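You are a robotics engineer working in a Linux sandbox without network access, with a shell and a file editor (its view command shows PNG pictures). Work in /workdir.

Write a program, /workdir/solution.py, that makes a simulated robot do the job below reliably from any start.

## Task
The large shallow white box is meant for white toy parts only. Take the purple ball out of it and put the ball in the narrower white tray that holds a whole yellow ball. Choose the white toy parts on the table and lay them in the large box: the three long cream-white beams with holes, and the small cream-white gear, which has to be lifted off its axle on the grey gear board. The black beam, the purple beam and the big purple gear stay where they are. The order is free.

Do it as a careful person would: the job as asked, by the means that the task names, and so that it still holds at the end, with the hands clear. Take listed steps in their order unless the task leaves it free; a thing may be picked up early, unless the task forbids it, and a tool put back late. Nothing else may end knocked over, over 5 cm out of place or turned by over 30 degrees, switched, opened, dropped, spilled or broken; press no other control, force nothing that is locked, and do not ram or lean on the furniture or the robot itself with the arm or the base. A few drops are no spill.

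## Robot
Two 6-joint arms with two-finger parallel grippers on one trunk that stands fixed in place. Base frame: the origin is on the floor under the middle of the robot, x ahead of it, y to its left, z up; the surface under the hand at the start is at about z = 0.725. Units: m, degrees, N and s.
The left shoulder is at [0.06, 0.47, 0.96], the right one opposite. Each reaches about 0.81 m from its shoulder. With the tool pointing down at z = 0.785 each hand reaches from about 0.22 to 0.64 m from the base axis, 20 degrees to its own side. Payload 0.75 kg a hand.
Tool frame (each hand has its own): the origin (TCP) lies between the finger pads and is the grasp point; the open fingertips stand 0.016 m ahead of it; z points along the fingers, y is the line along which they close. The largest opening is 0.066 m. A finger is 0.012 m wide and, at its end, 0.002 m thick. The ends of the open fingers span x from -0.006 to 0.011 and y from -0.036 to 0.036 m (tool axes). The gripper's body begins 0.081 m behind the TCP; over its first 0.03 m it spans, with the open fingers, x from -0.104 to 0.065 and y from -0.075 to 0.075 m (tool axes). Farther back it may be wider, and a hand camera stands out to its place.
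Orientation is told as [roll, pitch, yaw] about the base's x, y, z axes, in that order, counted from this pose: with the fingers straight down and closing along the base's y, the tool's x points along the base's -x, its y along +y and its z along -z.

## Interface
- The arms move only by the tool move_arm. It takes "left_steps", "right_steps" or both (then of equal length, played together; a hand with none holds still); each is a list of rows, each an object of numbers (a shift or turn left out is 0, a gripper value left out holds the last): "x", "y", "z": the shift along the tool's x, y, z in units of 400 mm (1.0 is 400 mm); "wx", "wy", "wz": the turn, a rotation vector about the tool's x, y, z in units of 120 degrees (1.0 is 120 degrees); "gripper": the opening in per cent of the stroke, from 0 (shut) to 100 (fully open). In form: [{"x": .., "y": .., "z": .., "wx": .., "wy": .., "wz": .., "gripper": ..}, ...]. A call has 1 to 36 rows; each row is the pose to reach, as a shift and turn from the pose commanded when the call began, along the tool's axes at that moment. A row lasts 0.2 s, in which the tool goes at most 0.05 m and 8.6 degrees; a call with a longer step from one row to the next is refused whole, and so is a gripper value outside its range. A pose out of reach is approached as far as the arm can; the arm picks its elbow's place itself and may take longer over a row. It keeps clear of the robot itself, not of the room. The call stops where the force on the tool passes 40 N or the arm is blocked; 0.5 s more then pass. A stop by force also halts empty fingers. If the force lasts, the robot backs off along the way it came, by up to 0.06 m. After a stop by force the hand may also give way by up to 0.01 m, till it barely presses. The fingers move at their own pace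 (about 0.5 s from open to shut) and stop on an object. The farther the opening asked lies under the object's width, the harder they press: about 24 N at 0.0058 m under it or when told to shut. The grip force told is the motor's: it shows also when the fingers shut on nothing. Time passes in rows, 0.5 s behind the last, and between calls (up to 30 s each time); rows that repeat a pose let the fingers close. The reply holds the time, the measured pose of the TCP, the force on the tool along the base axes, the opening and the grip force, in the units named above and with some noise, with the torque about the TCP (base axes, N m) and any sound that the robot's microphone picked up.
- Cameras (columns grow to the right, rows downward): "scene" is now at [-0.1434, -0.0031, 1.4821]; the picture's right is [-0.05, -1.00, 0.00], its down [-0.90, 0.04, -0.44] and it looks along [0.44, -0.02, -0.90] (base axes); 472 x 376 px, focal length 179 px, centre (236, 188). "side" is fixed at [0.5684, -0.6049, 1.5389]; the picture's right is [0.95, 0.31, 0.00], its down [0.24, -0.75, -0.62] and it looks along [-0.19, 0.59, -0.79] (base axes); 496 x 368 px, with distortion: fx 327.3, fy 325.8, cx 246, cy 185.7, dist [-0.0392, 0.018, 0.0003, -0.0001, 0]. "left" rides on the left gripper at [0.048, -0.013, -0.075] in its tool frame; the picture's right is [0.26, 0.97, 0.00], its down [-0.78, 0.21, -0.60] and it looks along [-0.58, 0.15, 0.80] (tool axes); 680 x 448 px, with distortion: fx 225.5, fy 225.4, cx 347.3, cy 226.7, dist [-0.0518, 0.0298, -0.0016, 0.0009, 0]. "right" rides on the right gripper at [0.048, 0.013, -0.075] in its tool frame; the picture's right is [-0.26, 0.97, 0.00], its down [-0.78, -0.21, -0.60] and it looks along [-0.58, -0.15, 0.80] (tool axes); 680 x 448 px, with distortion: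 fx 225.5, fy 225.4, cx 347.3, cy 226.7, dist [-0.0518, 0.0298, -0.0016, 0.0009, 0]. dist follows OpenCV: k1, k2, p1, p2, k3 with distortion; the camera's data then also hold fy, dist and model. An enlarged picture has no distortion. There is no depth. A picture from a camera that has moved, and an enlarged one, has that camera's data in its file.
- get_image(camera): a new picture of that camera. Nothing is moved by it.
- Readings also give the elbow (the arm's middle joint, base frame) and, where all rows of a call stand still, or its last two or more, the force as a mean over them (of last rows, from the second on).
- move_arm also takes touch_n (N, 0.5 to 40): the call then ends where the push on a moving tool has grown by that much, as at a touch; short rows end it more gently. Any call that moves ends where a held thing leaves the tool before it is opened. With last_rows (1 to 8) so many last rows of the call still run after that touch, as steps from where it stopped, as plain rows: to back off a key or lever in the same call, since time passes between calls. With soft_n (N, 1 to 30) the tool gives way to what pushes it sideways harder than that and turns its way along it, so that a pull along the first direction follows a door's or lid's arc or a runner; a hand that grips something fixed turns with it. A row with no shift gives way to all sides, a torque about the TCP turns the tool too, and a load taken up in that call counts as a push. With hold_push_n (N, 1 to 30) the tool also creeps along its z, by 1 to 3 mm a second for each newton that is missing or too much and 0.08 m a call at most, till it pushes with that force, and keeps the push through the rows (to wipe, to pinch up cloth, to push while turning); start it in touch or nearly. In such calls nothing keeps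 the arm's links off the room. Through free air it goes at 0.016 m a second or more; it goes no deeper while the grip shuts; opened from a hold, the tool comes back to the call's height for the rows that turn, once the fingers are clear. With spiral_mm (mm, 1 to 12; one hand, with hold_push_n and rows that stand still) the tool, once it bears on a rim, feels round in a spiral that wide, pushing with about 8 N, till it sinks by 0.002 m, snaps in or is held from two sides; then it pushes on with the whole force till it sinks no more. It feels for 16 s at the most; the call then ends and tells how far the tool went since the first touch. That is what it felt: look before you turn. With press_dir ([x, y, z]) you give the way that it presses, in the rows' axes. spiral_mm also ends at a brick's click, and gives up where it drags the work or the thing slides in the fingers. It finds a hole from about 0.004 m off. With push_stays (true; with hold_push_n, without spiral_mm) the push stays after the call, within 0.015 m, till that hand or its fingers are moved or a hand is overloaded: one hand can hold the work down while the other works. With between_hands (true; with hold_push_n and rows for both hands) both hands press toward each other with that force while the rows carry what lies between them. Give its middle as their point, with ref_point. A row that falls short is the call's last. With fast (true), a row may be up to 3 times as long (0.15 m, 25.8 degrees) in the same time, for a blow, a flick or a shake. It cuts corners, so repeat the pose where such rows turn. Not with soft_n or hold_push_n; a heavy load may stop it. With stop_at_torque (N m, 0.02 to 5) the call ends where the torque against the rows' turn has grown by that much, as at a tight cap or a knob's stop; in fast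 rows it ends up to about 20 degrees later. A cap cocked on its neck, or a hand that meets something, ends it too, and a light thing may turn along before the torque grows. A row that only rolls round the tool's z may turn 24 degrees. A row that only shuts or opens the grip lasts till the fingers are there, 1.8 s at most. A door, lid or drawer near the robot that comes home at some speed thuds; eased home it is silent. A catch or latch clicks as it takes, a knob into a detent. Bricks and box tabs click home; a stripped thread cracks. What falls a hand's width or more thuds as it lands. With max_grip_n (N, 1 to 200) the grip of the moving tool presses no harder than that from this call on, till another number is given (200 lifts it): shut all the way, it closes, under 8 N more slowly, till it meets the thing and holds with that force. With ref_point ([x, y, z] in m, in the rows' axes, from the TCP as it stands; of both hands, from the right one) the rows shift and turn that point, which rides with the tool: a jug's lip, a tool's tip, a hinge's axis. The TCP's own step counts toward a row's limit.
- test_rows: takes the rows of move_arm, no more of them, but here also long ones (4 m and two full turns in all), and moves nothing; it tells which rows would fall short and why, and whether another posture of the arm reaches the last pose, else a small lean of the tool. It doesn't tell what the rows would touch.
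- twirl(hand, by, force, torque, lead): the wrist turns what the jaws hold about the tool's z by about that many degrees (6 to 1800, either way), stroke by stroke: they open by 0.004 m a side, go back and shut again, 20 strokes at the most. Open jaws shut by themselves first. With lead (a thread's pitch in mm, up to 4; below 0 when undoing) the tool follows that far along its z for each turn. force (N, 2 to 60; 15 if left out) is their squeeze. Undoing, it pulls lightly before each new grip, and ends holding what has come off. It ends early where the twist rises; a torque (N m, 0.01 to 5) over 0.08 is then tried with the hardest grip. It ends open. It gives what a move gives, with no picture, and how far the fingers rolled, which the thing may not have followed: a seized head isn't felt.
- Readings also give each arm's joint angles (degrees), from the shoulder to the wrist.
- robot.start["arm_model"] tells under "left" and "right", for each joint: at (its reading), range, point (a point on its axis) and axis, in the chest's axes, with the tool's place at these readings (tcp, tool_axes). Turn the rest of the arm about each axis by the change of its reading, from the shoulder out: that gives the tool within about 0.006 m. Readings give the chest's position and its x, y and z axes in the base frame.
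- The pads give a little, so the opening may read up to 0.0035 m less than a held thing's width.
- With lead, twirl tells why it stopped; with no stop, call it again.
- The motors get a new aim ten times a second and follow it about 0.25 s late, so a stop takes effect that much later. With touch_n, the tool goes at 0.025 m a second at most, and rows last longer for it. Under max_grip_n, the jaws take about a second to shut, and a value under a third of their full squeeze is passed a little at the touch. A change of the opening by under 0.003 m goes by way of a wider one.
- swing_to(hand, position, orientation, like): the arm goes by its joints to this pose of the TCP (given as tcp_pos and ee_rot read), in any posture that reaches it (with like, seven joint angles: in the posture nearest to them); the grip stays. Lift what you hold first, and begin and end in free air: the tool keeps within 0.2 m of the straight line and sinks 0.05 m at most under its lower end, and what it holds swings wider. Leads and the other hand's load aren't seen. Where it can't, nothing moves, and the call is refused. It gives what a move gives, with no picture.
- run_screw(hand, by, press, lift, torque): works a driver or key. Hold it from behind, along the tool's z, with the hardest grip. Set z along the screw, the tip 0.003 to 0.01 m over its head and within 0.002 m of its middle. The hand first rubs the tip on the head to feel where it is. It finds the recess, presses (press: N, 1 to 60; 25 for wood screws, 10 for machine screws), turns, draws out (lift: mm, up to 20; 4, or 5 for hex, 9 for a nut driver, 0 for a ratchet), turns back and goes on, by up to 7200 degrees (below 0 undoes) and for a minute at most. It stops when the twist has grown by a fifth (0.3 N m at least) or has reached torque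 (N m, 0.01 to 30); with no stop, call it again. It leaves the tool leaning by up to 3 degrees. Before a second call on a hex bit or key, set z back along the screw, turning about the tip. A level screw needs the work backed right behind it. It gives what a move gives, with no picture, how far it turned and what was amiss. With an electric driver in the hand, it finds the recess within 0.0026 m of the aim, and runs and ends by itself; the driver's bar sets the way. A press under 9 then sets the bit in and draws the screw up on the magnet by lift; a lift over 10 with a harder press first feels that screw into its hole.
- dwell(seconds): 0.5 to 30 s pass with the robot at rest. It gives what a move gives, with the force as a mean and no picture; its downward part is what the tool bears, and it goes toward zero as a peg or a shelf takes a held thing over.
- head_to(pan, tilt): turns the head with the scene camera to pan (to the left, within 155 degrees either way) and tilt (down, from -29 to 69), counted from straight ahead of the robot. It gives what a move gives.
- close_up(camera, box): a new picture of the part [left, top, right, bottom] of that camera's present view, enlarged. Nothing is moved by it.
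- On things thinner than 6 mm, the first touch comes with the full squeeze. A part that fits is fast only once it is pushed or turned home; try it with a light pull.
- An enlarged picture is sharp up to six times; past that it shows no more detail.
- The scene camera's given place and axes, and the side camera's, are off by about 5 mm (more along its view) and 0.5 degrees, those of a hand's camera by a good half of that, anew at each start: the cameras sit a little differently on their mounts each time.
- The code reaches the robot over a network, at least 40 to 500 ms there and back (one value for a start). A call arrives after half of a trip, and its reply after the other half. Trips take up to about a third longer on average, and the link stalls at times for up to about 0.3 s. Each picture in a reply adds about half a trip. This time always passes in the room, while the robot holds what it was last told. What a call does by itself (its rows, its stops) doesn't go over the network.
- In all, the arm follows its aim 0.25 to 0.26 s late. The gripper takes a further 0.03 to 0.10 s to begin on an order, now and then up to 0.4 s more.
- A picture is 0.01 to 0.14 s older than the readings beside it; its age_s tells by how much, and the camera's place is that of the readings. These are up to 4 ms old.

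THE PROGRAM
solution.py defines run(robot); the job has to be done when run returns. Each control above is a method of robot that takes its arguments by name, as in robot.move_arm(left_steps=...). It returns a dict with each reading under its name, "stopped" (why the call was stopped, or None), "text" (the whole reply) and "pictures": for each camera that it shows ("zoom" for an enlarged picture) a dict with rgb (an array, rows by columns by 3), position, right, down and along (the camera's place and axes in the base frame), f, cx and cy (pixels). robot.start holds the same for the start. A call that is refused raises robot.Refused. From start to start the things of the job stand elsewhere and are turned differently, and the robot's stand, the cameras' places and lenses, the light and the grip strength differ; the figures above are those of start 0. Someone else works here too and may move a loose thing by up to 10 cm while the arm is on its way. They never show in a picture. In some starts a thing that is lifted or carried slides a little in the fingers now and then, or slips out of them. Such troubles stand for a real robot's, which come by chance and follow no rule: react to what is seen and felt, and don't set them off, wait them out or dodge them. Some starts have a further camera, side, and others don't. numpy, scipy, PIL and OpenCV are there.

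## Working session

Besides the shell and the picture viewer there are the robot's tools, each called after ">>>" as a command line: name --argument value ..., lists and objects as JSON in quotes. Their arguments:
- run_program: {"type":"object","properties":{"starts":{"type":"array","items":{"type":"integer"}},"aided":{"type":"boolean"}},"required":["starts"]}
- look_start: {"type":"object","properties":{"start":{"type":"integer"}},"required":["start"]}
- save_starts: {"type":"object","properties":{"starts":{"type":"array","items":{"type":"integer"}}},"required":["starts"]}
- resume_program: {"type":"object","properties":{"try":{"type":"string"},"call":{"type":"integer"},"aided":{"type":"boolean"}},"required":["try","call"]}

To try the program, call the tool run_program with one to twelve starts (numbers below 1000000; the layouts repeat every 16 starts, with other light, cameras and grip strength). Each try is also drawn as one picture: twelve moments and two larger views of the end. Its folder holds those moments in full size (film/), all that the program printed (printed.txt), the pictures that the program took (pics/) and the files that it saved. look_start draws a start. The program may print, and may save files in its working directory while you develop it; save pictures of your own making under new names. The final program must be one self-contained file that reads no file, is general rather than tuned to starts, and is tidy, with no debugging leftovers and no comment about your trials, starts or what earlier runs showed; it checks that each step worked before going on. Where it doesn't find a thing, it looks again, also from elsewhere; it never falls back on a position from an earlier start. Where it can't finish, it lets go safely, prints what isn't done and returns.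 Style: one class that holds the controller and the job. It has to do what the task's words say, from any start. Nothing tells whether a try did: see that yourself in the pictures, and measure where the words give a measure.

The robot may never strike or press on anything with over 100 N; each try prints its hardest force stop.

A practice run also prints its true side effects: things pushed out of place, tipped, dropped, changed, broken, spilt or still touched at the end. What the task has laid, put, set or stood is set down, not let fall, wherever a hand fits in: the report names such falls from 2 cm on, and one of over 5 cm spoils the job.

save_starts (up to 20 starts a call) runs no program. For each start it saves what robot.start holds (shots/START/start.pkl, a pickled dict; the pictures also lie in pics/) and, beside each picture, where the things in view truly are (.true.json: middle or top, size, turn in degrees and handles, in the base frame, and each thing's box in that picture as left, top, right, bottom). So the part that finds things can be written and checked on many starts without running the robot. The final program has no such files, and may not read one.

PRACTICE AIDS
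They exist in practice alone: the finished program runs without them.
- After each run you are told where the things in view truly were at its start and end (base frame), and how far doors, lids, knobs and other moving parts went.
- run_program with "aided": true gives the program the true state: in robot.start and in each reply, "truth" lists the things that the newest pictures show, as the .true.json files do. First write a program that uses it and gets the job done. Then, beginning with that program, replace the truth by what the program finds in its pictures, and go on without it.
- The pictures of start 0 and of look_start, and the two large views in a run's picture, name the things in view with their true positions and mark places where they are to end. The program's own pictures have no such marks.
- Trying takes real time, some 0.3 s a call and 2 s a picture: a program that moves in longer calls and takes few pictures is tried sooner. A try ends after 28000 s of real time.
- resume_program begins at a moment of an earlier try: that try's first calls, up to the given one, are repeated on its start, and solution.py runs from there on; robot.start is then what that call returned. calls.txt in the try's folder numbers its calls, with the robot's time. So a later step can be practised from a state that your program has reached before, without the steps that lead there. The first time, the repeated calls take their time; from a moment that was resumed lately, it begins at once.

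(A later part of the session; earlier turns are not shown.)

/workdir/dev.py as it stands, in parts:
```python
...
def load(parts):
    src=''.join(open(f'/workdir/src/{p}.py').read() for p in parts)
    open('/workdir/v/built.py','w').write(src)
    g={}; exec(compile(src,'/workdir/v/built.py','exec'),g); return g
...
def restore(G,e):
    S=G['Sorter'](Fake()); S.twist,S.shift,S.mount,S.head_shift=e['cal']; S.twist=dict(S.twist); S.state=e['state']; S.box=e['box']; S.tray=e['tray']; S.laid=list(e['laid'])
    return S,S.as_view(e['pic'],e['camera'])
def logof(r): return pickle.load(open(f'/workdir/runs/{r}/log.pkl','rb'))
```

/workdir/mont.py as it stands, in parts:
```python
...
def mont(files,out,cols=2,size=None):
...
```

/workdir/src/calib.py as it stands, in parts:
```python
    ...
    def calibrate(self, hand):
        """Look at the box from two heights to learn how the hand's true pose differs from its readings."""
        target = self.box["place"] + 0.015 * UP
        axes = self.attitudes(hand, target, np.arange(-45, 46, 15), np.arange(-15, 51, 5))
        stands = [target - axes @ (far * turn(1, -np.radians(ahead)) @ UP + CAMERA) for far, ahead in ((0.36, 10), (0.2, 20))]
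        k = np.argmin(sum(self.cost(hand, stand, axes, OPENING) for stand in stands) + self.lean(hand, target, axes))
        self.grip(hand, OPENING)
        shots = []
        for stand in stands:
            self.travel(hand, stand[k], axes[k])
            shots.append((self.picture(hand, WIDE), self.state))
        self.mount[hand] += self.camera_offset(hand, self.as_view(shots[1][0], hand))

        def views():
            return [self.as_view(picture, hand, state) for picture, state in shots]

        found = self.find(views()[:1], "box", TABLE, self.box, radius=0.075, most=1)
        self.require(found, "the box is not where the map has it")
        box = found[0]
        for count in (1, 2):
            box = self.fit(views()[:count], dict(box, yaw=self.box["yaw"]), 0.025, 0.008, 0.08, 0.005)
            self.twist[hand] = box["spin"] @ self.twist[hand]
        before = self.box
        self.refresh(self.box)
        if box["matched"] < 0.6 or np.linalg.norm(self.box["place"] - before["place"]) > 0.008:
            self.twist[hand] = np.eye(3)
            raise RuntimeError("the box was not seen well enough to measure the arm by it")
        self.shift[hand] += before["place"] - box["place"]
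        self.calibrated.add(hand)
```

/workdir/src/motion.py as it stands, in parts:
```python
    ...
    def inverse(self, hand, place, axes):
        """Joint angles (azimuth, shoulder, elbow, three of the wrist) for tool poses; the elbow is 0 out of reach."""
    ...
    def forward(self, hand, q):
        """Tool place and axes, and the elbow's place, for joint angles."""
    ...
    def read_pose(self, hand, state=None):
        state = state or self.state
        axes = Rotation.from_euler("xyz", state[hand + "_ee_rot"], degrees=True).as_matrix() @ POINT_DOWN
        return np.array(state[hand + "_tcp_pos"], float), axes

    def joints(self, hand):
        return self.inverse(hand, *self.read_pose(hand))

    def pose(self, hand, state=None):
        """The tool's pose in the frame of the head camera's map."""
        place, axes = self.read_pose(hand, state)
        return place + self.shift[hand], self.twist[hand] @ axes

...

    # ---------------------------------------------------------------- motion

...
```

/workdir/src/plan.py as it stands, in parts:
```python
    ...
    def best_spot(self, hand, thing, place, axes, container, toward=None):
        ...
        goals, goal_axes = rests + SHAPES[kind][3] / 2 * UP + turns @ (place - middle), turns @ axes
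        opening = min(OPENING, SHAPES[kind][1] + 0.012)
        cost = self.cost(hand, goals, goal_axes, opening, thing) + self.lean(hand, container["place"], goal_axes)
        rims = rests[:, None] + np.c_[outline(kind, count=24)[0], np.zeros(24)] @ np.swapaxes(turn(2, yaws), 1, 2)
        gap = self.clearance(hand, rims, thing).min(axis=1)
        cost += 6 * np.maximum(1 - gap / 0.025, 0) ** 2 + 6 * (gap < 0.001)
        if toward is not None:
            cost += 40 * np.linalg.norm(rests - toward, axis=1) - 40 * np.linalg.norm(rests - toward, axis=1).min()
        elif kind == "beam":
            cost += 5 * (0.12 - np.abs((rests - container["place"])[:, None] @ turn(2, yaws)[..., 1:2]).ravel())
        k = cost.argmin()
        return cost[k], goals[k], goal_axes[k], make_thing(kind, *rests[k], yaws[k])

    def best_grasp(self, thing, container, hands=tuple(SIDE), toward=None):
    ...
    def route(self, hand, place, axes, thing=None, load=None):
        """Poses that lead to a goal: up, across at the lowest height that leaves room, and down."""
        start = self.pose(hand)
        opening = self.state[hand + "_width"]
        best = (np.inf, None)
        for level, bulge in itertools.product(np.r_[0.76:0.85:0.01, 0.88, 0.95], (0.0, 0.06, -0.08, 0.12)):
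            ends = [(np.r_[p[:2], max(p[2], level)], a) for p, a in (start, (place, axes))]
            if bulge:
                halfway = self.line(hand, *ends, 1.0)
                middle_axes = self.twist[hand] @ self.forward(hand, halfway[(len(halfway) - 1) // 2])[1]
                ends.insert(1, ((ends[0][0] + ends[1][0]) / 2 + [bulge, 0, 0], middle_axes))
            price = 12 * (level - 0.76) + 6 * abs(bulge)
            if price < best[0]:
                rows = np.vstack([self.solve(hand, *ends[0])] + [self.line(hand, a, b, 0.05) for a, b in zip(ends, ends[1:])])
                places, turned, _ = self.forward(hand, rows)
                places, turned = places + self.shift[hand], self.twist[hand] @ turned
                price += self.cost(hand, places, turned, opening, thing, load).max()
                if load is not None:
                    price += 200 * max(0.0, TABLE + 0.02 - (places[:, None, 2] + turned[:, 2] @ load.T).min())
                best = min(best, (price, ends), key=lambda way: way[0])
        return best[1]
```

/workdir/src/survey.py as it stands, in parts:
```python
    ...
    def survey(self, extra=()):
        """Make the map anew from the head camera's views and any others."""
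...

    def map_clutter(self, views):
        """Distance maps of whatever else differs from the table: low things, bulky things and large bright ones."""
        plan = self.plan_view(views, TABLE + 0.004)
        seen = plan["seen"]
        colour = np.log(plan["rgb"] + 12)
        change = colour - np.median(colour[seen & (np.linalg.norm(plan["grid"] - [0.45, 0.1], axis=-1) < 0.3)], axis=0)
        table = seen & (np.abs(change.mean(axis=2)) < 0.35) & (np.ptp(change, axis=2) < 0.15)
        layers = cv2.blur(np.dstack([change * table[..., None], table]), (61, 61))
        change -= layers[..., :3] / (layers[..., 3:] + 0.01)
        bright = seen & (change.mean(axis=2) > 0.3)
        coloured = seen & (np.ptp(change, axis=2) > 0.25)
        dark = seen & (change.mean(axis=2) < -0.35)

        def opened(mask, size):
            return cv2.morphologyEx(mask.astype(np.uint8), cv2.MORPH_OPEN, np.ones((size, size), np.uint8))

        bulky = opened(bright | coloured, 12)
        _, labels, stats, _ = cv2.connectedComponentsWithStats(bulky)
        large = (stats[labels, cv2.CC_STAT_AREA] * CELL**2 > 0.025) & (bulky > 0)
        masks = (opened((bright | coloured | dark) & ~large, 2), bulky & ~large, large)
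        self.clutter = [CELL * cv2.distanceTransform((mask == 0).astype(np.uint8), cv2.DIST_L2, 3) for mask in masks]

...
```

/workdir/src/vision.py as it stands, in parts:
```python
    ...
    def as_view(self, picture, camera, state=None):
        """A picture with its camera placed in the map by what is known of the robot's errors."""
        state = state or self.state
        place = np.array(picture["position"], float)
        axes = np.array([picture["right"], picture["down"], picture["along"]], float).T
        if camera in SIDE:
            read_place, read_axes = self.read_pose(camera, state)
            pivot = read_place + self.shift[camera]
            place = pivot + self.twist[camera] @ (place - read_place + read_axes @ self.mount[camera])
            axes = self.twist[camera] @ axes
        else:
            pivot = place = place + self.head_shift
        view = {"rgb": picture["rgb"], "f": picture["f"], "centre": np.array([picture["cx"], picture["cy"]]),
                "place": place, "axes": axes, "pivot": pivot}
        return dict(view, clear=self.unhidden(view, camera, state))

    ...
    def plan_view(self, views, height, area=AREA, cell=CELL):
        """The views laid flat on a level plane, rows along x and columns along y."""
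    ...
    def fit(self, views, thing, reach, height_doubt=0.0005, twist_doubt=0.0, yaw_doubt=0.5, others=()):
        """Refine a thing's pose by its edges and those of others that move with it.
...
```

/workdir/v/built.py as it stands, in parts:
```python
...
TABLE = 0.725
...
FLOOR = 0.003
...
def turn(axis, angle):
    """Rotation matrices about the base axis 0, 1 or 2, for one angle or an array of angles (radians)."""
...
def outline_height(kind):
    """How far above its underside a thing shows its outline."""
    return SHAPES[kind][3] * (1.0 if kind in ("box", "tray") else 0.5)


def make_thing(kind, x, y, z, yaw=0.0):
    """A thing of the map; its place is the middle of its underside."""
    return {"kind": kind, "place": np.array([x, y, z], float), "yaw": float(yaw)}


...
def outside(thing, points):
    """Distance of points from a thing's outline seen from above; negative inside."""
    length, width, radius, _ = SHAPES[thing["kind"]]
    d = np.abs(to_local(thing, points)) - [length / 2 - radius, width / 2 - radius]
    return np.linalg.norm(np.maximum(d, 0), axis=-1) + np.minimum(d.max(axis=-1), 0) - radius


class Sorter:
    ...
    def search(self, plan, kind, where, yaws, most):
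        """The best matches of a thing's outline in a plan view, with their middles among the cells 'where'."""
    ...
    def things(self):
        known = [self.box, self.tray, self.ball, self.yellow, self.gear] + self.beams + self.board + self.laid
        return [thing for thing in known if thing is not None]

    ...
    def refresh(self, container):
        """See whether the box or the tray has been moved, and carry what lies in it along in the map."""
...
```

```bash
cd /workdir && cat t9.py mont.py && ls runs && ls runs/007_start16 | head -20 && cat runs/007_start16/trace.txt | grep -v " go " | cut -c1-170 | sed 's/  */ /g' | head -70
```

```text
from dev import *
from scipy.spatial.transform import Rotation
G=load(['head','motion','vision','calib','survey','plan','job']); mk=G['make_thing']; TABLE=.725; turn=G['turn']
D={}
for r in ('008_start20','008_start29','008_start24'):
    L=logof(r); S,_=restore(G,L[3]); S.head_views=lambda:[restore(G,e)[1] for e in L[3:6]]; S.survey()
    things=[t for t in S.things() if t['kind'] not in('board','axle','box')]; box=S.box
    for h in ('left','right'):
        tw=np.eye(3); sh=np.zeros(3); az0=None; D[r,h]=[]
        for e in L:
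            if e['camera']!=h: continue
            S.state=e['state']; q=S.joints(h); best=None
            for guess in ([tw] if az0 is None else [tw,turn(2,q[0]-az0)@tw@turn(2,az0-q[0])]):
                S.twist[h]=guess.copy(); S.shift[h]=sh.copy()
                b=box
                if az0 is None:
                    b=S.find([S.as_view(e['pic'],h)],'box',TABLE,box,.075,1)[0]; b=S.fit([S.as_view(e['pic'],h)],dict(b,yaw=box['yaw']),.025,.008,.08,.005)
                    S.twist[h]=b['spin']@S.twist[h]; S.shift[h]+=box['place']-b['place']
                for reach in (.02,.008):
                    b=S.fit([S.as_view(e['pic'],h)],box,reach,.008,.05,1e-4,things)
                    S.twist[h]=b['spin']@S.twist[h]; S.shift[h]+=box['place']-b['place']
                if best is None or b['matched']>best[0]['matched']: best=(b,S.twist[h].copy(),S.shift[h].copy())
            b,t,s=best
            if b['matched']>.75: tw,sh,az0=t,s,q[0]; D[r,h].append((q,t,s))
            w=Rotation.from_matrix(t).as_rotvec(degrees=True); R=S.read_pose(h)[1]
            print(r[-2:],h[0],np.degrees(q).round().astype(int),'base',w,'arm',turn(2,-q[0])@w,'shift',(s*1e3).round(),f"m{b['matched']:.2f} v{b['visible']:.1f}")
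pickle.dump(D,open('v/tw.pkl','wb'))
import sys
from PIL import Image, ImageDraw
def mont(files,out,cols=2,size=None):
    ims=[Image.open(f).convert('RGB') if isinstance(f,str) else Image.fromarray(f) for f in files]
    if size: ims=[i.resize((size,int(i.height*size/i.width))) for i in ims]
    w=max(i.width for i in ims);h=max(i.height for i in ims)
    W=Image.new('RGB',(w*cols,h*((len(ims)+cols-1)//cols)))
    for k,i in enumerate(ims):
        if isinstance(files[k],str): ImageDraw.Draw(i).text((3,3),'/'.join(files[k].split('/')[-3:]).replace('pics/',''),fill=(255,255,0))
        W.paste(i,((k%cols)*w,(k//cols)*h))
    W.save(out)
if __name__=='__main__':
    mont(sys.argv[4:],sys.argv[1],int(sys.argv[2]),int(sys.argv[3]) or None)
002_start0
003_start0
003_start11
003_start12
003_start4
004_start0
004_start11
004_start12
005_start16
005_start20
006_start17
006_start19
006_start21
006_start24
006_start27
006_start29
007_start16
007_start20
008_start20
008_start24
008_start29
calls.txt
film
film.png
log.pkl
pics
printed.txt
solution.py
trace.txt
 10.1 SURVEY pic 3 box(0.299,-0.073,89|0.85,1.00) tray(0.582,0.198,56|1.00,1.00) ball(0.300,-0.073,-0|0.99,1.00) yellow ball(0.537,0.155,-0|1.00,1.00) gear(0.589,-0.111,
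 10.1 PLAN ball tray 0.23 left [-0. 0. 0.028] pitch 13 roll 0 head -66
 16.9 send l open 0.066 w 0.0659 p [0.2493 0.3999 1.0751] F [-2.2, 1.5, 0.8] 
 24.9 fit box [ 0.3145 -0.0713 0.7256] d [-7.3 2.8 0.6] 1.9 s 0.92 m 0.92 v 0.78 pic 7
 24.9 fit box [ 0.3042 -0.0761 0.7268] d [-10.3 -4.8 1.2] 0.0 s 0.92 m 1.0 v 0.78 pic 7
 24.9 fit box [ 0.2943 -0.0816 0.7257] d [-9.9 -5.4 -1.1] -0.1 s 0.92 m 0.87 v 1.3 pic 7
 24.9 CAL left twist [-2.2 4.2 0.4] shift [ 4.4 8.5 -0.7] mount [-5.2 0.6 -1.4]
 24.9 PLAN ball tray 0.19 left [-0. 0.001 0.028] pitch 16 roll 0 head -76
 27.2 send l open 0.066 w 0.0659 p [ 0.2901 -0.0289 0.846 ] F [-5.5, 12.7, 2.9] 
 28.7 fit ball [ 0.3005 -0.0748 0.7288] d [-2.4 3.2 0.9] -0.0 s 1.0 m 1.0 v 1.0 pic 11
 30.1 send l open 0.066 w 0.0659 p [ 0.2932 -0.0501 0.8306] F [-7.0, 18.5, 2.8] 
 31.7 fit ball [ 0.3012 -0.0736 0.7299] d [0.7 1.2 1. ] 0.0 s 0.99 m 0.99 v 1.0 pic 12
 36.4 send l open 0.0 w 0.0488 p [ 0.3013 -0.073 0.7589] F [-5.5, 13.9, 7.0] 
 36.4 PUT
 49.6 send l None w 0.0477 p [0.6039 0.2258 0.7696] F [-0.5, 0.0, -0.9] stopped in row 3 (left hand): the force on the tool changed by as much as was asked; the comma
 50.5 send l None w 0.0477 p [0.6038 0.2255 0.7696] F [8.4, -3.7, 0.4] stopped in row 1 (left hand): the force on the tool changed by as much as was asked; the comman
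 52.5 touch above 3.7 err [ 3.6 -3. 3.7] [5.7, -3.3, 5.8]
 53.9 send l open 0.064 w 0.0636 p [0.6049 0.2266 0.7574] F [-3.9, 1.3, 4.2] 
 58.5 send l open 0.066 w 0.0636 p [0.591 0.2311 0.8625] F [0.0, 0.7, -9.1] 
 58.5 LAID ball [0.602 0.228 0.728] 0 pic 16
 64.2 SURVEY pic 17 box(0.299,-0.073,89|0.85,1.00) tray(0.582,0.198,56|1.00,1.00) ball(0.599,0.219,-0|0.97,1.00) yellow ball(0.537,0.155,0|1.00,1.00) gear(0.589,-0.111,-
 64.2 PLAN beam box 4.57 right [0.001 0.012 0.017] pitch 15 roll 7 head 94
 70.0 send r open 0.066 w 0.0659 p [ 0.2493 -0.3982 1.0755] F [0.2, -0.1, -1.1] 
 76.6 fit box [ 0.3049 -0.0771 0.7242] d [-4.9 3.1 -0.8] 2.3 s 0.89 m 1.0 v 0.79 pic 21
 76.6 fit box [ 0.305 -0.0707 0.7228] d [ 0.1 6.3 -1.4] 0.0 s 0.89 m 1.0 v 0.78 pic 21
 76.6 fit box [ 0.3046 -0.0712 0.7227] d [-0.3 -0.5 -0.1] -0.0 s 0.89 m 1.0 v 1.3 pic 21
 76.6 CAL right twist [ 1.3 0.1 -2.4] shift [-5.9 -1.9 2.3] mount [-2.9 -1.4 0.3]
 76.6 PLAN beam box 3.51 right [0. 0.014 0.017] pitch 5 roll 7 head 94
 79.4 send r open 0.066 w 0.0659 p [ 0.2822 -0.0916 0.8549] F [0.0, 1.3, 6.7] 
 83.4 fit beam [ 0.2533 -0.2895 0.7263] d [ 1.5 -5.1 1.3] 0.7 s 0.97 m 0.98 v 1.0 pic 25
 85.0 send r open 0.026 w 0.0259 p [ 0.274 -0.3063 0.8202] F [11.1, 8.3, -7.1] 
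 86.8 fit beam [ 0.255 -0.2957 0.7275] d [ 1.7 -6.2 1.2] 0.0 s 1.0 m 0.99 v 0.63 pic 26
 90.0 send r None w 0.0259 p [ 0.2533 -0.2828 0.7489] F [0.8, 1.7, -6.6] stopped in row 5 (right hand): the force on the tool changed by as much as was asked; the co
 90.0 touch above 4.4 err [-2. -1.2 4.4] [0.8, 1.7, -6.6]
 91.4 send r open 0.0 w 0.0081 p [ 0.2535 -0.2836 0.7489] F [1.5, 1.1, -1.2] 
 91.4 PUT
 104.3 send r None w 0.0081 p [ 0.3601 -0.0674 0.7582] F [-2.4, -2.2, -1.0] stopped in row 3 (right hand): the force on the tool changed by as much as was asked; the 
 106.1 send r None w 0.0081 p [ 0.3602 -0.0672 0.754 ] F [-0.2, 1.5, -3.3] stopped in row 6 (right hand): the force on the tool changed by as much as was asked; the c
 107.2 send r None w 0.0081 p [ 0.3602 -0.067 0.7535] F [10.0, 11.4, -1.0] stopped in row 2 (right hand): the force on the tool changed by as much as was asked; the 
 107.2 touch above 8.5 err [1.6 1.1 8.5] [10.0, 11.4, -1.0]
 109.5 send r open 0.020999999999999998 w 0.0215 p [ 0.3603 -0.0672 0.7535] F [-2.1, -2.8, -0.4] 
 115.9 send r open 0.066 w 0.0659 p [ 0.3706 -0.0962 0.8507] F [4.1, 3.2, 0.3] 
 115.9 LAID beam [ 0.357 -0.082 0.728] 89 pic 30
 120.9 SURVEY pic 31 box(0.299,-0.073,89|0.85,1.00) tray(0.582,0.198,56|1.00,1.00) ball(0.599,0.219,-0|0.97,1.00) yellow ball(0.536,0.155,0|1.00,1.00) gear(0.589,-0.111,0
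 120.9 PLAN beam box 0.64 right [0. 0. 0.016] pitch 0 roll 0 head 90
 126.1 send r open 0.066 w 0.0659 p [ 0.2437 -0.4017 1.086 ] F [2.2, 2.4, -5.4] 
 130.0 fit beam [ 0.3733 -0.3 0.7269] d [ 2. -4.5 1.9] 0.1 s 0.98 m 0.98 v 1.0 pic 34
 131.7 send r open 0.026 w 0.0255 p [ 0.3802 -0.3248 0.8194] F [-5.7, -3.3, 4.2] 
 134.7 fit beam [ 0.3743 -0.2999 0.7271] d [1. 0.1 0.2] 0.0 s 0.98 m 0.85 v 0.7 pic 35
 138.2 send r None w 0.0259 p [ 0.3734 -0.301 0.7437] F [-4.6, -4.3, 1.2] stopped in row 7 (right hand): the force on the tool changed by as much as was asked; the c
 138.2 touch above 0.6 err [-0.9 -1.1 0.6] [-4.6, -4.3, 1.2]
 139.7 send r open 0.0 w 0.0081 p [ 0.3732 -0.3 0.7437] F [-8.7, -6.4, 1.3] 
 139.7 PUT
 149.4 send r None w 0.0081 p [ 0.3206 -0.0818 0.7576] F [-1.2, -2.0, 0.4] stopped in row 3 (right hand): the force on the tool changed by as much as was asked; the c
 151.0 send r None w 0.0081 p [ 0.32 -0.0819 0.7569] F [-3.5, -3.8, -1.6] stopped in row 5 (right hand): the force on the tool changed by as much as was asked; the 
 152.8 send r None w 0.0081 p [ 0.3186 -0.0851 0.7505] F [-4.8, -6.4, -2.6] stopped in row 6 (right hand): the force on the tool changed by as much as was asked; the 
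 152.8 touch above 6.5 err [-1.9 -3.4 6.5] [-4.8, -6.4, -2.6]
 154.7 send r open 0.020999999999999998 w 0.0211 p [ 0.3189 -0.0856 0.7506] F [2.1, 1.9, -0.7] 
 161.5 send r open 0.066 w 0.0659 p [ 0.3199 -0.1011 0.8549] F [-1.6, -3.5, -0.9] 
 161.5 LAID beam [ 0.321 -0.082 0.728] 89 pic 39
 166.4 SURVEY pic 40 box(0.299,-0.073,89|0.85,1.00) tray(0.582,0.198,56|1.00,1.00) ball(0.599,0.219,-0|0.97,1.00) yellow ball(0.537,0.155,0|1.00,1.00) gear(0.589,-0.111,0
 166.4 PLAN beam box 1.3 right [0.005 0.018 0.017] pitch -20 roll 0 head 75
 170.9 send r open 0.066 w 0.0659 p [ 0.2449 -0.4042 1.0858] F [2.5, 2.9, -5.8] 
 176.0 fit beam [ 0.4553 -0.3324 0.727 ] d [-0.3 0.5 2. ] 1.5 s 0.99 m 0.98 v 1.0 pic 43
 177.8 send r open 0.026 w 0.0259 p [ 0.4677 -0.3083 0.8218] F [-11.1, -5.4, 1.8] 
 179.4 fit beam [ 0.4558 -0.3364 0.7284] d [ 0.5 -4. 1.3] 0.1 s 0.98 m 1.0 v 0.75 pic 44
 186.1 send r None w 0.0259 p [ 0.4622 -0.3173 0.7618] F [-4.0, -2.5, -0.6] stopped in row 3 (right hand): the force on the tool changed by as much as was asked; the 
 187.5 send r None w 0.0259 p [ 0.4622 -0.3172 0.7613] F [2.6, 1.2, -0.8] stopped in row 4 (right hand): the force on the tool changed by as much as was asked; the co
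 189.7 send r None w 0.0259 p [ 0.4591 -0.3196 0.7463] F [5.2, 2.2, -3.6] stopped in row 7 (right hand): the force on the tool changed by as much as was asked; the co
 189.7 touch above 1.2 err [-1.7 -1.6 1.2] [5.2, 2.2, -3.6]
```

```bash
cd /workdir && python3 - <<'EOF'
import re
p='src/motion.py'; s=open(p).read()
old=s[s.index("    def pose(self, hand, state=None):"):s.index("    # ---------------------------------------------------------------- motion")]
new='''    def twist_at(self, hand, place, axes):
        """The turn from the tool's read axes to its true ones; it goes round with the arm's azimuth."""
        wrist = place - self.links[hand][2] * axes[..., 2] - self.shoulder[hand]
        swing = turn(2, np.arctan2(wrist[..., 1], wrist[..., 0]))
        return swing @ self.twist[hand] @ np.swapaxes(swing, -1, -2)

    def corrected(self, hand, place, axes):
        """Tool poses as the joints tell them, brought into the frame of the head camera's map."""
        return place + self.shift[hand], self.twist_at(hand, place, axes) @ axes

    def pose(self, hand, state=None):
        return self.corrected(hand, *self.read_pose(hand, state))

    def solve(self, hand, place, axes):
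        """Joint angles for tool poses in the map."""
        place, read = place - self.shift[hand], axes
        for _ in range(2):
            read = np.swapaxes(self.twist_at(hand, place, read), -1, -2) @ axes
        return self.inverse(hand, place, read)

'''
s=s.replace(old,new); open(p,'w').write(s)

p='src/vision.py'; s=open(p).read()
s=s.replace('''            pivot = read_place + self.shift[camera]
            place = pivot + self.twist[camera] @ (place - read_place + read_axes @ self.mount[camera])
            axes = self.twist[camera] @ axes
''','''            pivot, twist = read_place + self.shift[camera], self.twist_at(camera, read_place, read_axes)
            place = pivot + twist @ (place - read_place + read_axes @ self.mount[camera])
            axes = twist @ axes
''')
open(p,'w').write(s)

p='src/plan.py'; s=open(p).read()
s=s.replace('''                middle_axes = self.twist[hand] @ self.forward(hand, halfway[(len(halfway) - 1) // 2])[1]
''','''                _, middle_axes = self.corrected(hand, *self.forward(hand, halfway[(len(halfway) - 1) // 2])[:2])
''')
s=s.replace('''                places, turned, _ = self.forward(hand, rows)
                places, turned = places + self.shift[hand], self.twist[hand] @ turned
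''','''                places, turned = self.corrected(hand, *self.forward(hand, rows)[:2])
''')
s=s.replace('''        elif kind == "beam":
            cost += 5 * (0.12 - np.abs((rests - container["place"])[:, None] @ turn(2, yaws)[..., 1:2]).ravel())
''','''        elif kind == "beam":
            cost += 5 * (0.12 - np.abs((rests - container["place"])[:, None] @ turn(2, yaws)[..., 1:2]).ravel())
        elif kind == "gear":
            cost += 10 * (0.14 - np.abs(spots).sum(axis=1))
''')
open(p,'w').write(s)

p='src/calib.py'; s=open(p).read()
old=s[s.index("        box = found[0]\n"):]
new='''        box, swing = found[0], turn(2, self.joints(hand)[0])
        for count, reach, doubt, others in ((1, 0.025, 0.08, []), (2, 0.025, 0.08, []), (2, 0.02, 0.05, self.things()),
                                            (2, 0.008, 0.05, self.things())):
            others = [dict(other, place=other["place"] + box["place"] - self.box["place"])
                      for other in others if other["kind"] != "box" and "score" in other]
            box = self.fit(views()[:count], dict(box, yaw=self.box["yaw"]), reach, 0.008, doubt, 1e-4, others)
            self.twist[hand] = swing.T @ box["spin"] @ swing @ self.twist[hand]
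        before = self.box
        self.refresh(self.box)
        if box["matched"] < 0.55 or np.linalg.norm(self.box["place"] - before["place"]) > 0.008:
            self.twist[hand] = np.eye(3)
            raise RuntimeError("the box was not seen well enough to measure the arm by it")
        self.shift[hand] += before["place"] - box["place"]
        self.calibrated.add(hand)
'''
s=s.replace(old,new); open(p,'w').write(s)
EOF
cat > t10.py <<'EOF'
from dev import *
G=load(['head','motion','vision','calib','survey','plan','job']); TABLE=.725
ims=[]
for r in ('007_start16','007_start20'):
    L=logof(r)
    idx=[i for i,e in enumerate(L) if e['tag']=='laid'][-2:]
    for i in idx:
        S,v=restore(G,L[i]); b=S.box; area=(b['place'][:2,None]+[-.15,.15]).ravel()
        p=S.plan_view([v],TABLE+.010,area,.001); ims.append(p['rgb'].clip(0,255).astype(np.uint8)[::-1,::-1].copy())
    vs=[restore(G,e)[1] for e in L[-3:]]
    p=S.plan_view(vs,TABLE+.010,area,.001); ims.append(p['rgb'].clip(0,255).astype(np.uint8)[::-1,::-1].copy())
mont(ims,'v/laid.png',3,520)
EOF
python3 t10.py
```

```text
(no output)
```

View /workdir/v/laid.png

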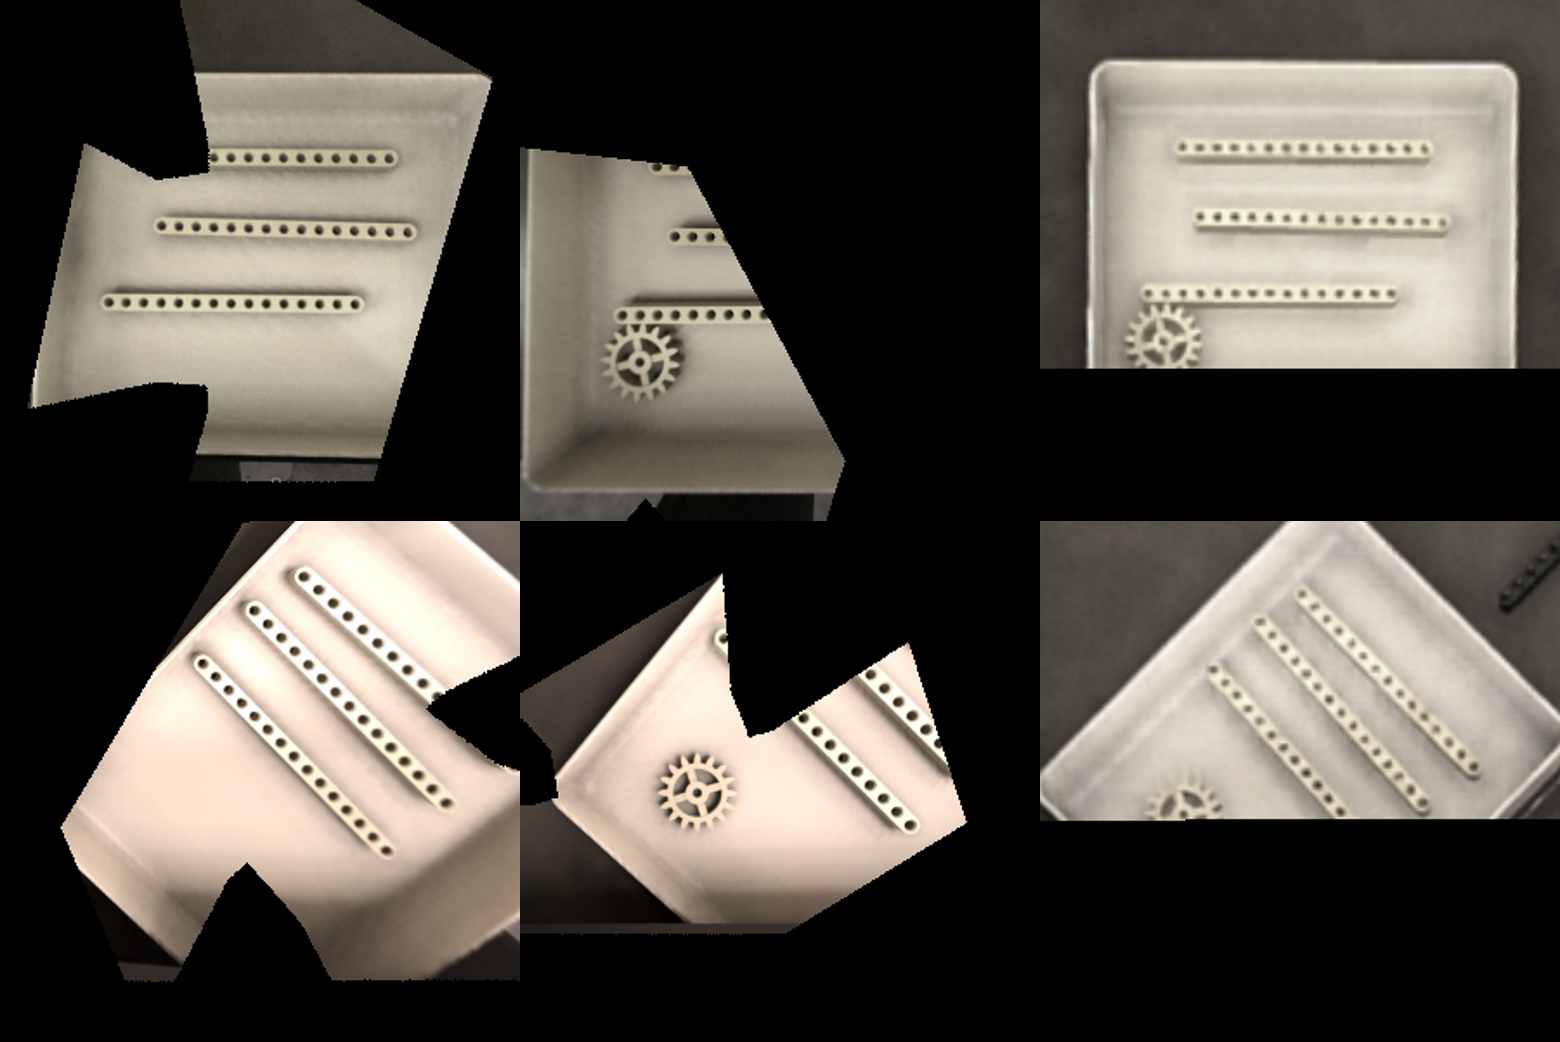

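```bash
cd /workdir && python3 - <<'EOF'
p='src/survey.py'; s=open(p).read()
s=s.replace('''    def map_clutter(self, views):''','''    def find_laid(self, views, kind):
        """White parts in the white box, told from its smooth floor by their dark holes and gaps."""
        area = (self.box["place"][:2, None] + [-0.16, 0.16]).ravel()
        plan = self.plan_view(views, TABLE + FLOOR + outline_height(kind), area, 0.0015)
        inside = outside(self.box, plan["grid"]) < -0.005
        seen = plan["seen"] & inside
        grey = np.where(seen, np.log(plan["rgb"].mean(axis=2) + 12), 0)
        holes = cv2.morphologyEx(grey, cv2.MORPH_BLACKHAT, cv2.getStructuringElement(cv2.MORPH_ELLIPSE, (7, 7)))
        holes = cv2.dilate(150 * np.clip(holes - 0.07, 0, 0.25) * seen, np.ones((3, 3), np.uint8))
        plan = dict(plan, rgb=np.dstack([holes] * 3).astype(np.float32), seen=plan["seen"])
        yaws = np.radians(np.arange(0, 180, 2.0)) if kind == "beam" else np.zeros(1)
        self.dbg = holes
        return [thing for thing in self.search(plan, kind, inside, yaws, 4) if thing["score"] > 0.5]

    def map_clutter(self, views):''')
open(p,'w').write(s)
EOF
cat > t10.py <<'EOF'
from dev import *
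G=load(['head','motion','vision','calib','survey','plan','job']); TABLE=.725
ims=[]
for r in sys.argv[1:]:
    L=logof(r)
    sets=[[i] for i,e in enumerate(L) if e['tag']=='laid' and e['camera']!='scene']+[[3,4,5],[len(L)-3,len(L)-2,len(L)-1]]
    for st in sets:
        S,_=restore(G,L[st[0]]); vs=[restore(G,L[i])[1] for i in st]
        if S.box is None: S.box=L[-1]['box']
        t=time.time(); o=[]
        for k in ('gear','beam'):
            o+=[f"{k}({x['place'][0]:.3f},{x['place'][1]:.3f},{np.degrees(x['yaw']):.0f}|{x['score']:.2f})" for x in S.find_laid(vs,k)]
        print(r,st,f'{time.time()-t:.1f}s',*o)
        ims.append(np.dstack([S.dbg*6]*3).clip(0,255).astype(np.uint8)[::-1,::-1].copy())
mont(ims,'v/laid.png',7,220)
EOF
python3 t10.py 007_start16 007_start20
```

```text
007_start16 [16] 0.0s
007_start16 [30] 0.1s gear(0.355,-0.127,0|0.60) beam(0.359,-0.073,90|1.00) beam(0.359,-0.152,90|0.73)
007_start16 [39] 0.1s gear(0.361,-0.130,0|0.65) gear(0.314,-0.140,0|0.63) gear(0.362,-0.029,0|0.61) gear(0.316,-0.031,0|0.60) beam(0.319,-0.086,88|0.99) beam(0.359,-0.085,90|0.97) beam(0.317,-0.166,88|0.73) beam(0.358,-0.002,92|0.65)
007_start16 [48] 0.2s gear(0.323,-0.032,0|0.67) gear(0.314,-0.143,0|0.67) gear(0.361,-0.133,0|0.64) gear(0.278,-0.004,0|0.64) beam(0.277,-0.058,90|0.98) beam(0.319,-0.092,88|0.97) beam(0.359,-0.089,88|0.86) beam(0.275,-0.137,88|0.67)
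007_start16 [57] 0.1s gear(0.241,0.007,0|0.76) gear(0.359,-0.010,0|0.66) gear(0.319,-0.034,0|0.62) gear(0.266,-0.002,0|0.61) beam(0.271,-0.052,86|0.68) beam(0.349,-0.019,74|0.56)
007_start16 [3, 4, 5] 0.1s
007_start16 [58, 59, 60] 0.2s gear(0.260,0.007,0|0.74) beam(0.320,-0.086,88|1.00) beam(0.362,-0.077,90|1.00) beam(0.277,-0.061,92|0.93)
007_start20 [16] 0.0s
007_start20 [35] 0.1s gear(0.278,0.052,0|0.73) gear(0.343,0.118,0|0.67) gear(0.317,0.091,0|0.62) gear(0.298,0.071,0|0.61) beam(0.317,0.094,46|0.92) beam(0.254,0.029,46|0.58)
007_start20 [49] 0.2s gear(0.283,0.035,0|0.67) gear(0.262,0.077,0|0.59) gear(0.310,0.062,0|0.58) gear(0.284,0.098,0|0.56) beam(0.307,0.115,42|0.96) beam(0.314,0.073,46|0.94) beam(0.353,0.184,136|0.75) beam(0.373,0.134,46|0.63)
007_start20 [63] 0.2s gear(0.319,0.180,0|0.65) gear(0.259,0.057,0|0.64) gear(0.230,0.094,0|0.61) gear(0.286,0.148,0|0.59) beam(0.308,0.111,44|0.98) beam(0.277,0.138,44|0.98) beam(0.346,0.096,46|0.91) beam(0.337,0.192,40|0.73)
007_start20 [72] 0.2s gear(0.254,0.202,0|1.00) gear(0.286,0.064,0|0.67) gear(0.341,0.177,0|0.67) gear(0.247,0.090,0|0.64) beam(0.277,0.124,44|0.83) beam(0.199,0.235,48|0.80) beam(0.314,0.099,42|0.71) beam(0.253,0.294,48|0.65)
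007_start20 [3, 4, 5] 0.1s gear(0.239,0.165,0|0.56)
007_start20 [73, 74, 75] 0.2s gear(0.245,0.216,0|0.79) gear(0.242,0.091,0|0.59) gear(0.311,0.195,0|0.56) gear(0.244,0.144,0|0.56) beam(0.313,0.099,44|0.99) beam(0.304,0.136,42|0.99) beam(0.275,0.162,40|0.89) beam(0.244,0.081,44|0.76)
```

View /workdir/v/laid.png

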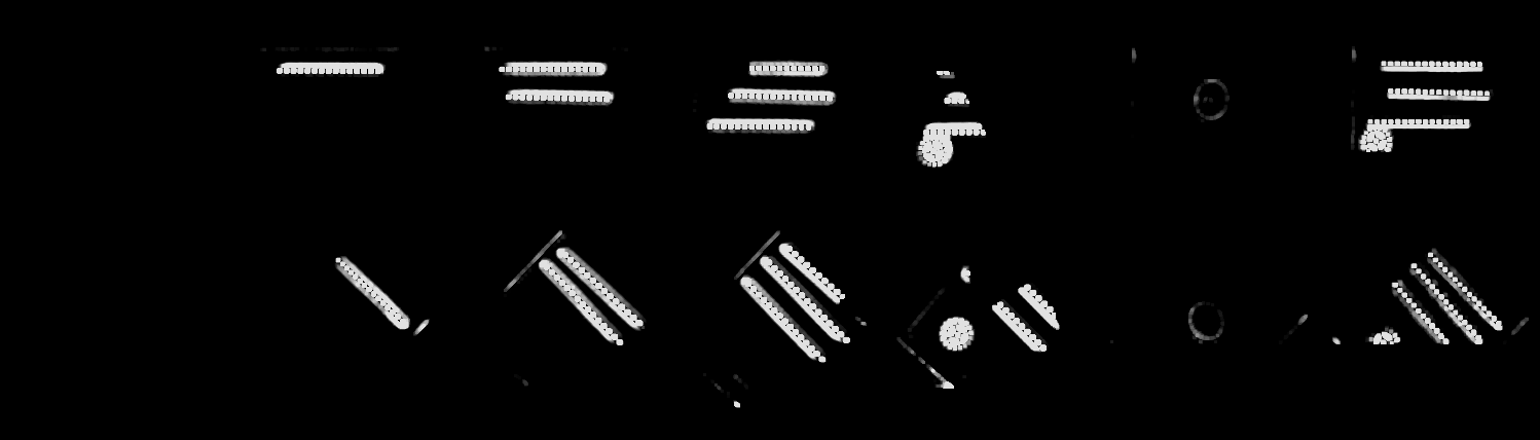

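```bash
cd /workdir && python3 - <<'EOF'
p='src/survey.py'; s=open(p).read()
old=s[s.index("    def find_laid("):s.index("    def map_clutter(")]
new='''    def find_laid(self, views):
        """White parts in the white box, told from its smooth floor by their dark holes and gaps."""
        middle, cell = self.box["place"][:2], 0.0015
        plan = self.plan_view(views, TABLE + FLOOR + 0.006, (middle[:, None] + [-0.16, 0.16]).ravel(), cell)
        seen = plan["seen"] & (outside(self.box, plan["grid"]) < -0.007)
        disc = cv2.getStructuringElement(cv2.MORPH_ELLIPSE, (7, 7))
        holes = cv2.morphologyEx(np.where(seen, np.log(plan["rgb"].mean(axis=2) + 12), 0), cv2.MORPH_BLACKHAT, disc)
        rough = cv2.morphologyEx((seen & (holes > 0.13)).astype(np.uint8), cv2.MORPH_CLOSE, disc)
        depth = cell * cv2.distanceTransform(rough, cv2.DIST_L2, 5)
        points, found = plan["grid"][rough > 0], []
        self.dbg = rough
        if depth.max() > 0.015:
            found.append(make_thing("gear", *plan["grid"].reshape(-1, 2)[depth.argmax()], TABLE + FLOOR))
        yaws = np.radians(np.arange(180))
        for _ in range(3):
            for thing in found:
                points = points[outside(thing, points) > 0.005]
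            lanes = ((points - middle) @ [-np.sin(yaws), np.cos(yaws)] / 0.002 + 100).astype(int)
            votes = np.array([np.convolve(np.bincount(lane, minlength=200), [1, 2, 2, 2, 1], "same") for lane in lanes.T])
            k, lane = np.unravel_index(votes.argmax(), votes.shape)
            self.dbg2.append(round(votes.max() * cell**2 / 0.016, 3))
            if votes.max() * cell**2 / 0.016 > 0.055:
                centre = points[np.abs(lanes[:, k] - lane) < 4].mean(axis=0)
                found.append(make_thing("beam", *centre, TABLE + FLOOR, yaws[k]))
        return found

'''
s=s.replace(old,new); open(p,'w').write(s)
EOF
cat > t10.py <<'EOF'
from dev import *
G=load(['head','motion','vision','calib','survey','plan','job']); TABLE=.725
ims=[]
for r in sys.argv[1:]:
    L=logof(r)
    sets=[[i] for i,e in enumerate(L) if e['tag']=='laid' and e['camera']!='scene']+[[3,4,5],[len(L)-3,len(L)-2,len(L)-1]]
    for st in sets:
        S,_=restore(G,L[st[0]]); vs=[restore(G,L[i])[1] for i in st]
        if S.box is None: S.box=L[-1]['box']
        t=time.time(); S.dbg2=[]
        o=[f"{x['kind']}({x['place'][0]:.3f},{x['place'][1]:.3f},{np.degrees(x['yaw']):.0f})" for x in S.find_laid(vs)]
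        print(r,st,f'{time.time()-t:.1f}s',*o,[float(x) for x in S.dbg2])
        ims.append(np.dstack([S.dbg*255]*3).clip(0,255).astype(np.uint8)[::-1,::-1].copy())
mont(ims,'v/laid.png',7,220)
EOF
python3 t10.py 007_start16 007_start20
```

```text
007_start16 [16] 0.0s [0.0, 0.0, 0.0]
007_start16 [30] 0.0s beam(0.359,-0.076,90) [0.154, 0.0, 0.0]
007_start16 [39] 0.0s beam(0.358,-0.080,90) beam(0.317,-0.090,90) [0.156, 0.155, 0.0]
007_start16 [48] 0.0s beam(0.317,-0.091,90) beam(0.276,-0.060,90) beam(0.358,-0.100,90) [0.156, 0.154, 0.114]
007_start16 [57] 0.0s gear(0.242,0.004,0) beam(0.273,-0.023,90) [0.081, 0.029, 0.029]
007_start16 [3, 4, 5] 0.0s [0.006, 0.006, 0.006]
007_start16 [58, 59, 60] 0.0s gear(0.259,0.002,0) beam(0.360,-0.076,90) beam(0.319,-0.085,89) beam(0.277,-0.073,89) [0.148, 0.146, 0.109]
007_start20 [16] 0.0s [0.0, 0.0, 0.0]
007_start20 [35] 0.0s beam(0.311,0.091,45) [0.146, 0.014, 0.014]
007_start20 [49] 0.0s beam(0.301,0.111,45) beam(0.322,0.081,45) [0.172, 0.171, 0.017]
007_start20 [63] 0.0s beam(0.301,0.106,45) beam(0.278,0.139,45) beam(0.344,0.098,45) [0.177, 0.171, 0.12]
007_start20 [72] 0.0s gear(0.254,0.202,0) beam(0.270,0.122,45) beam(0.295,0.083,45) [0.108, 0.075, 0.022]
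007_start20 [3, 4, 5] 0.0s [0.014, 0.014, 0.014]
007_start20 [73, 74, 75] 0.0s beam(0.314,0.103,45) beam(0.293,0.128,41) beam(0.281,0.169,42) [0.149, 0.143, 0.11]
```

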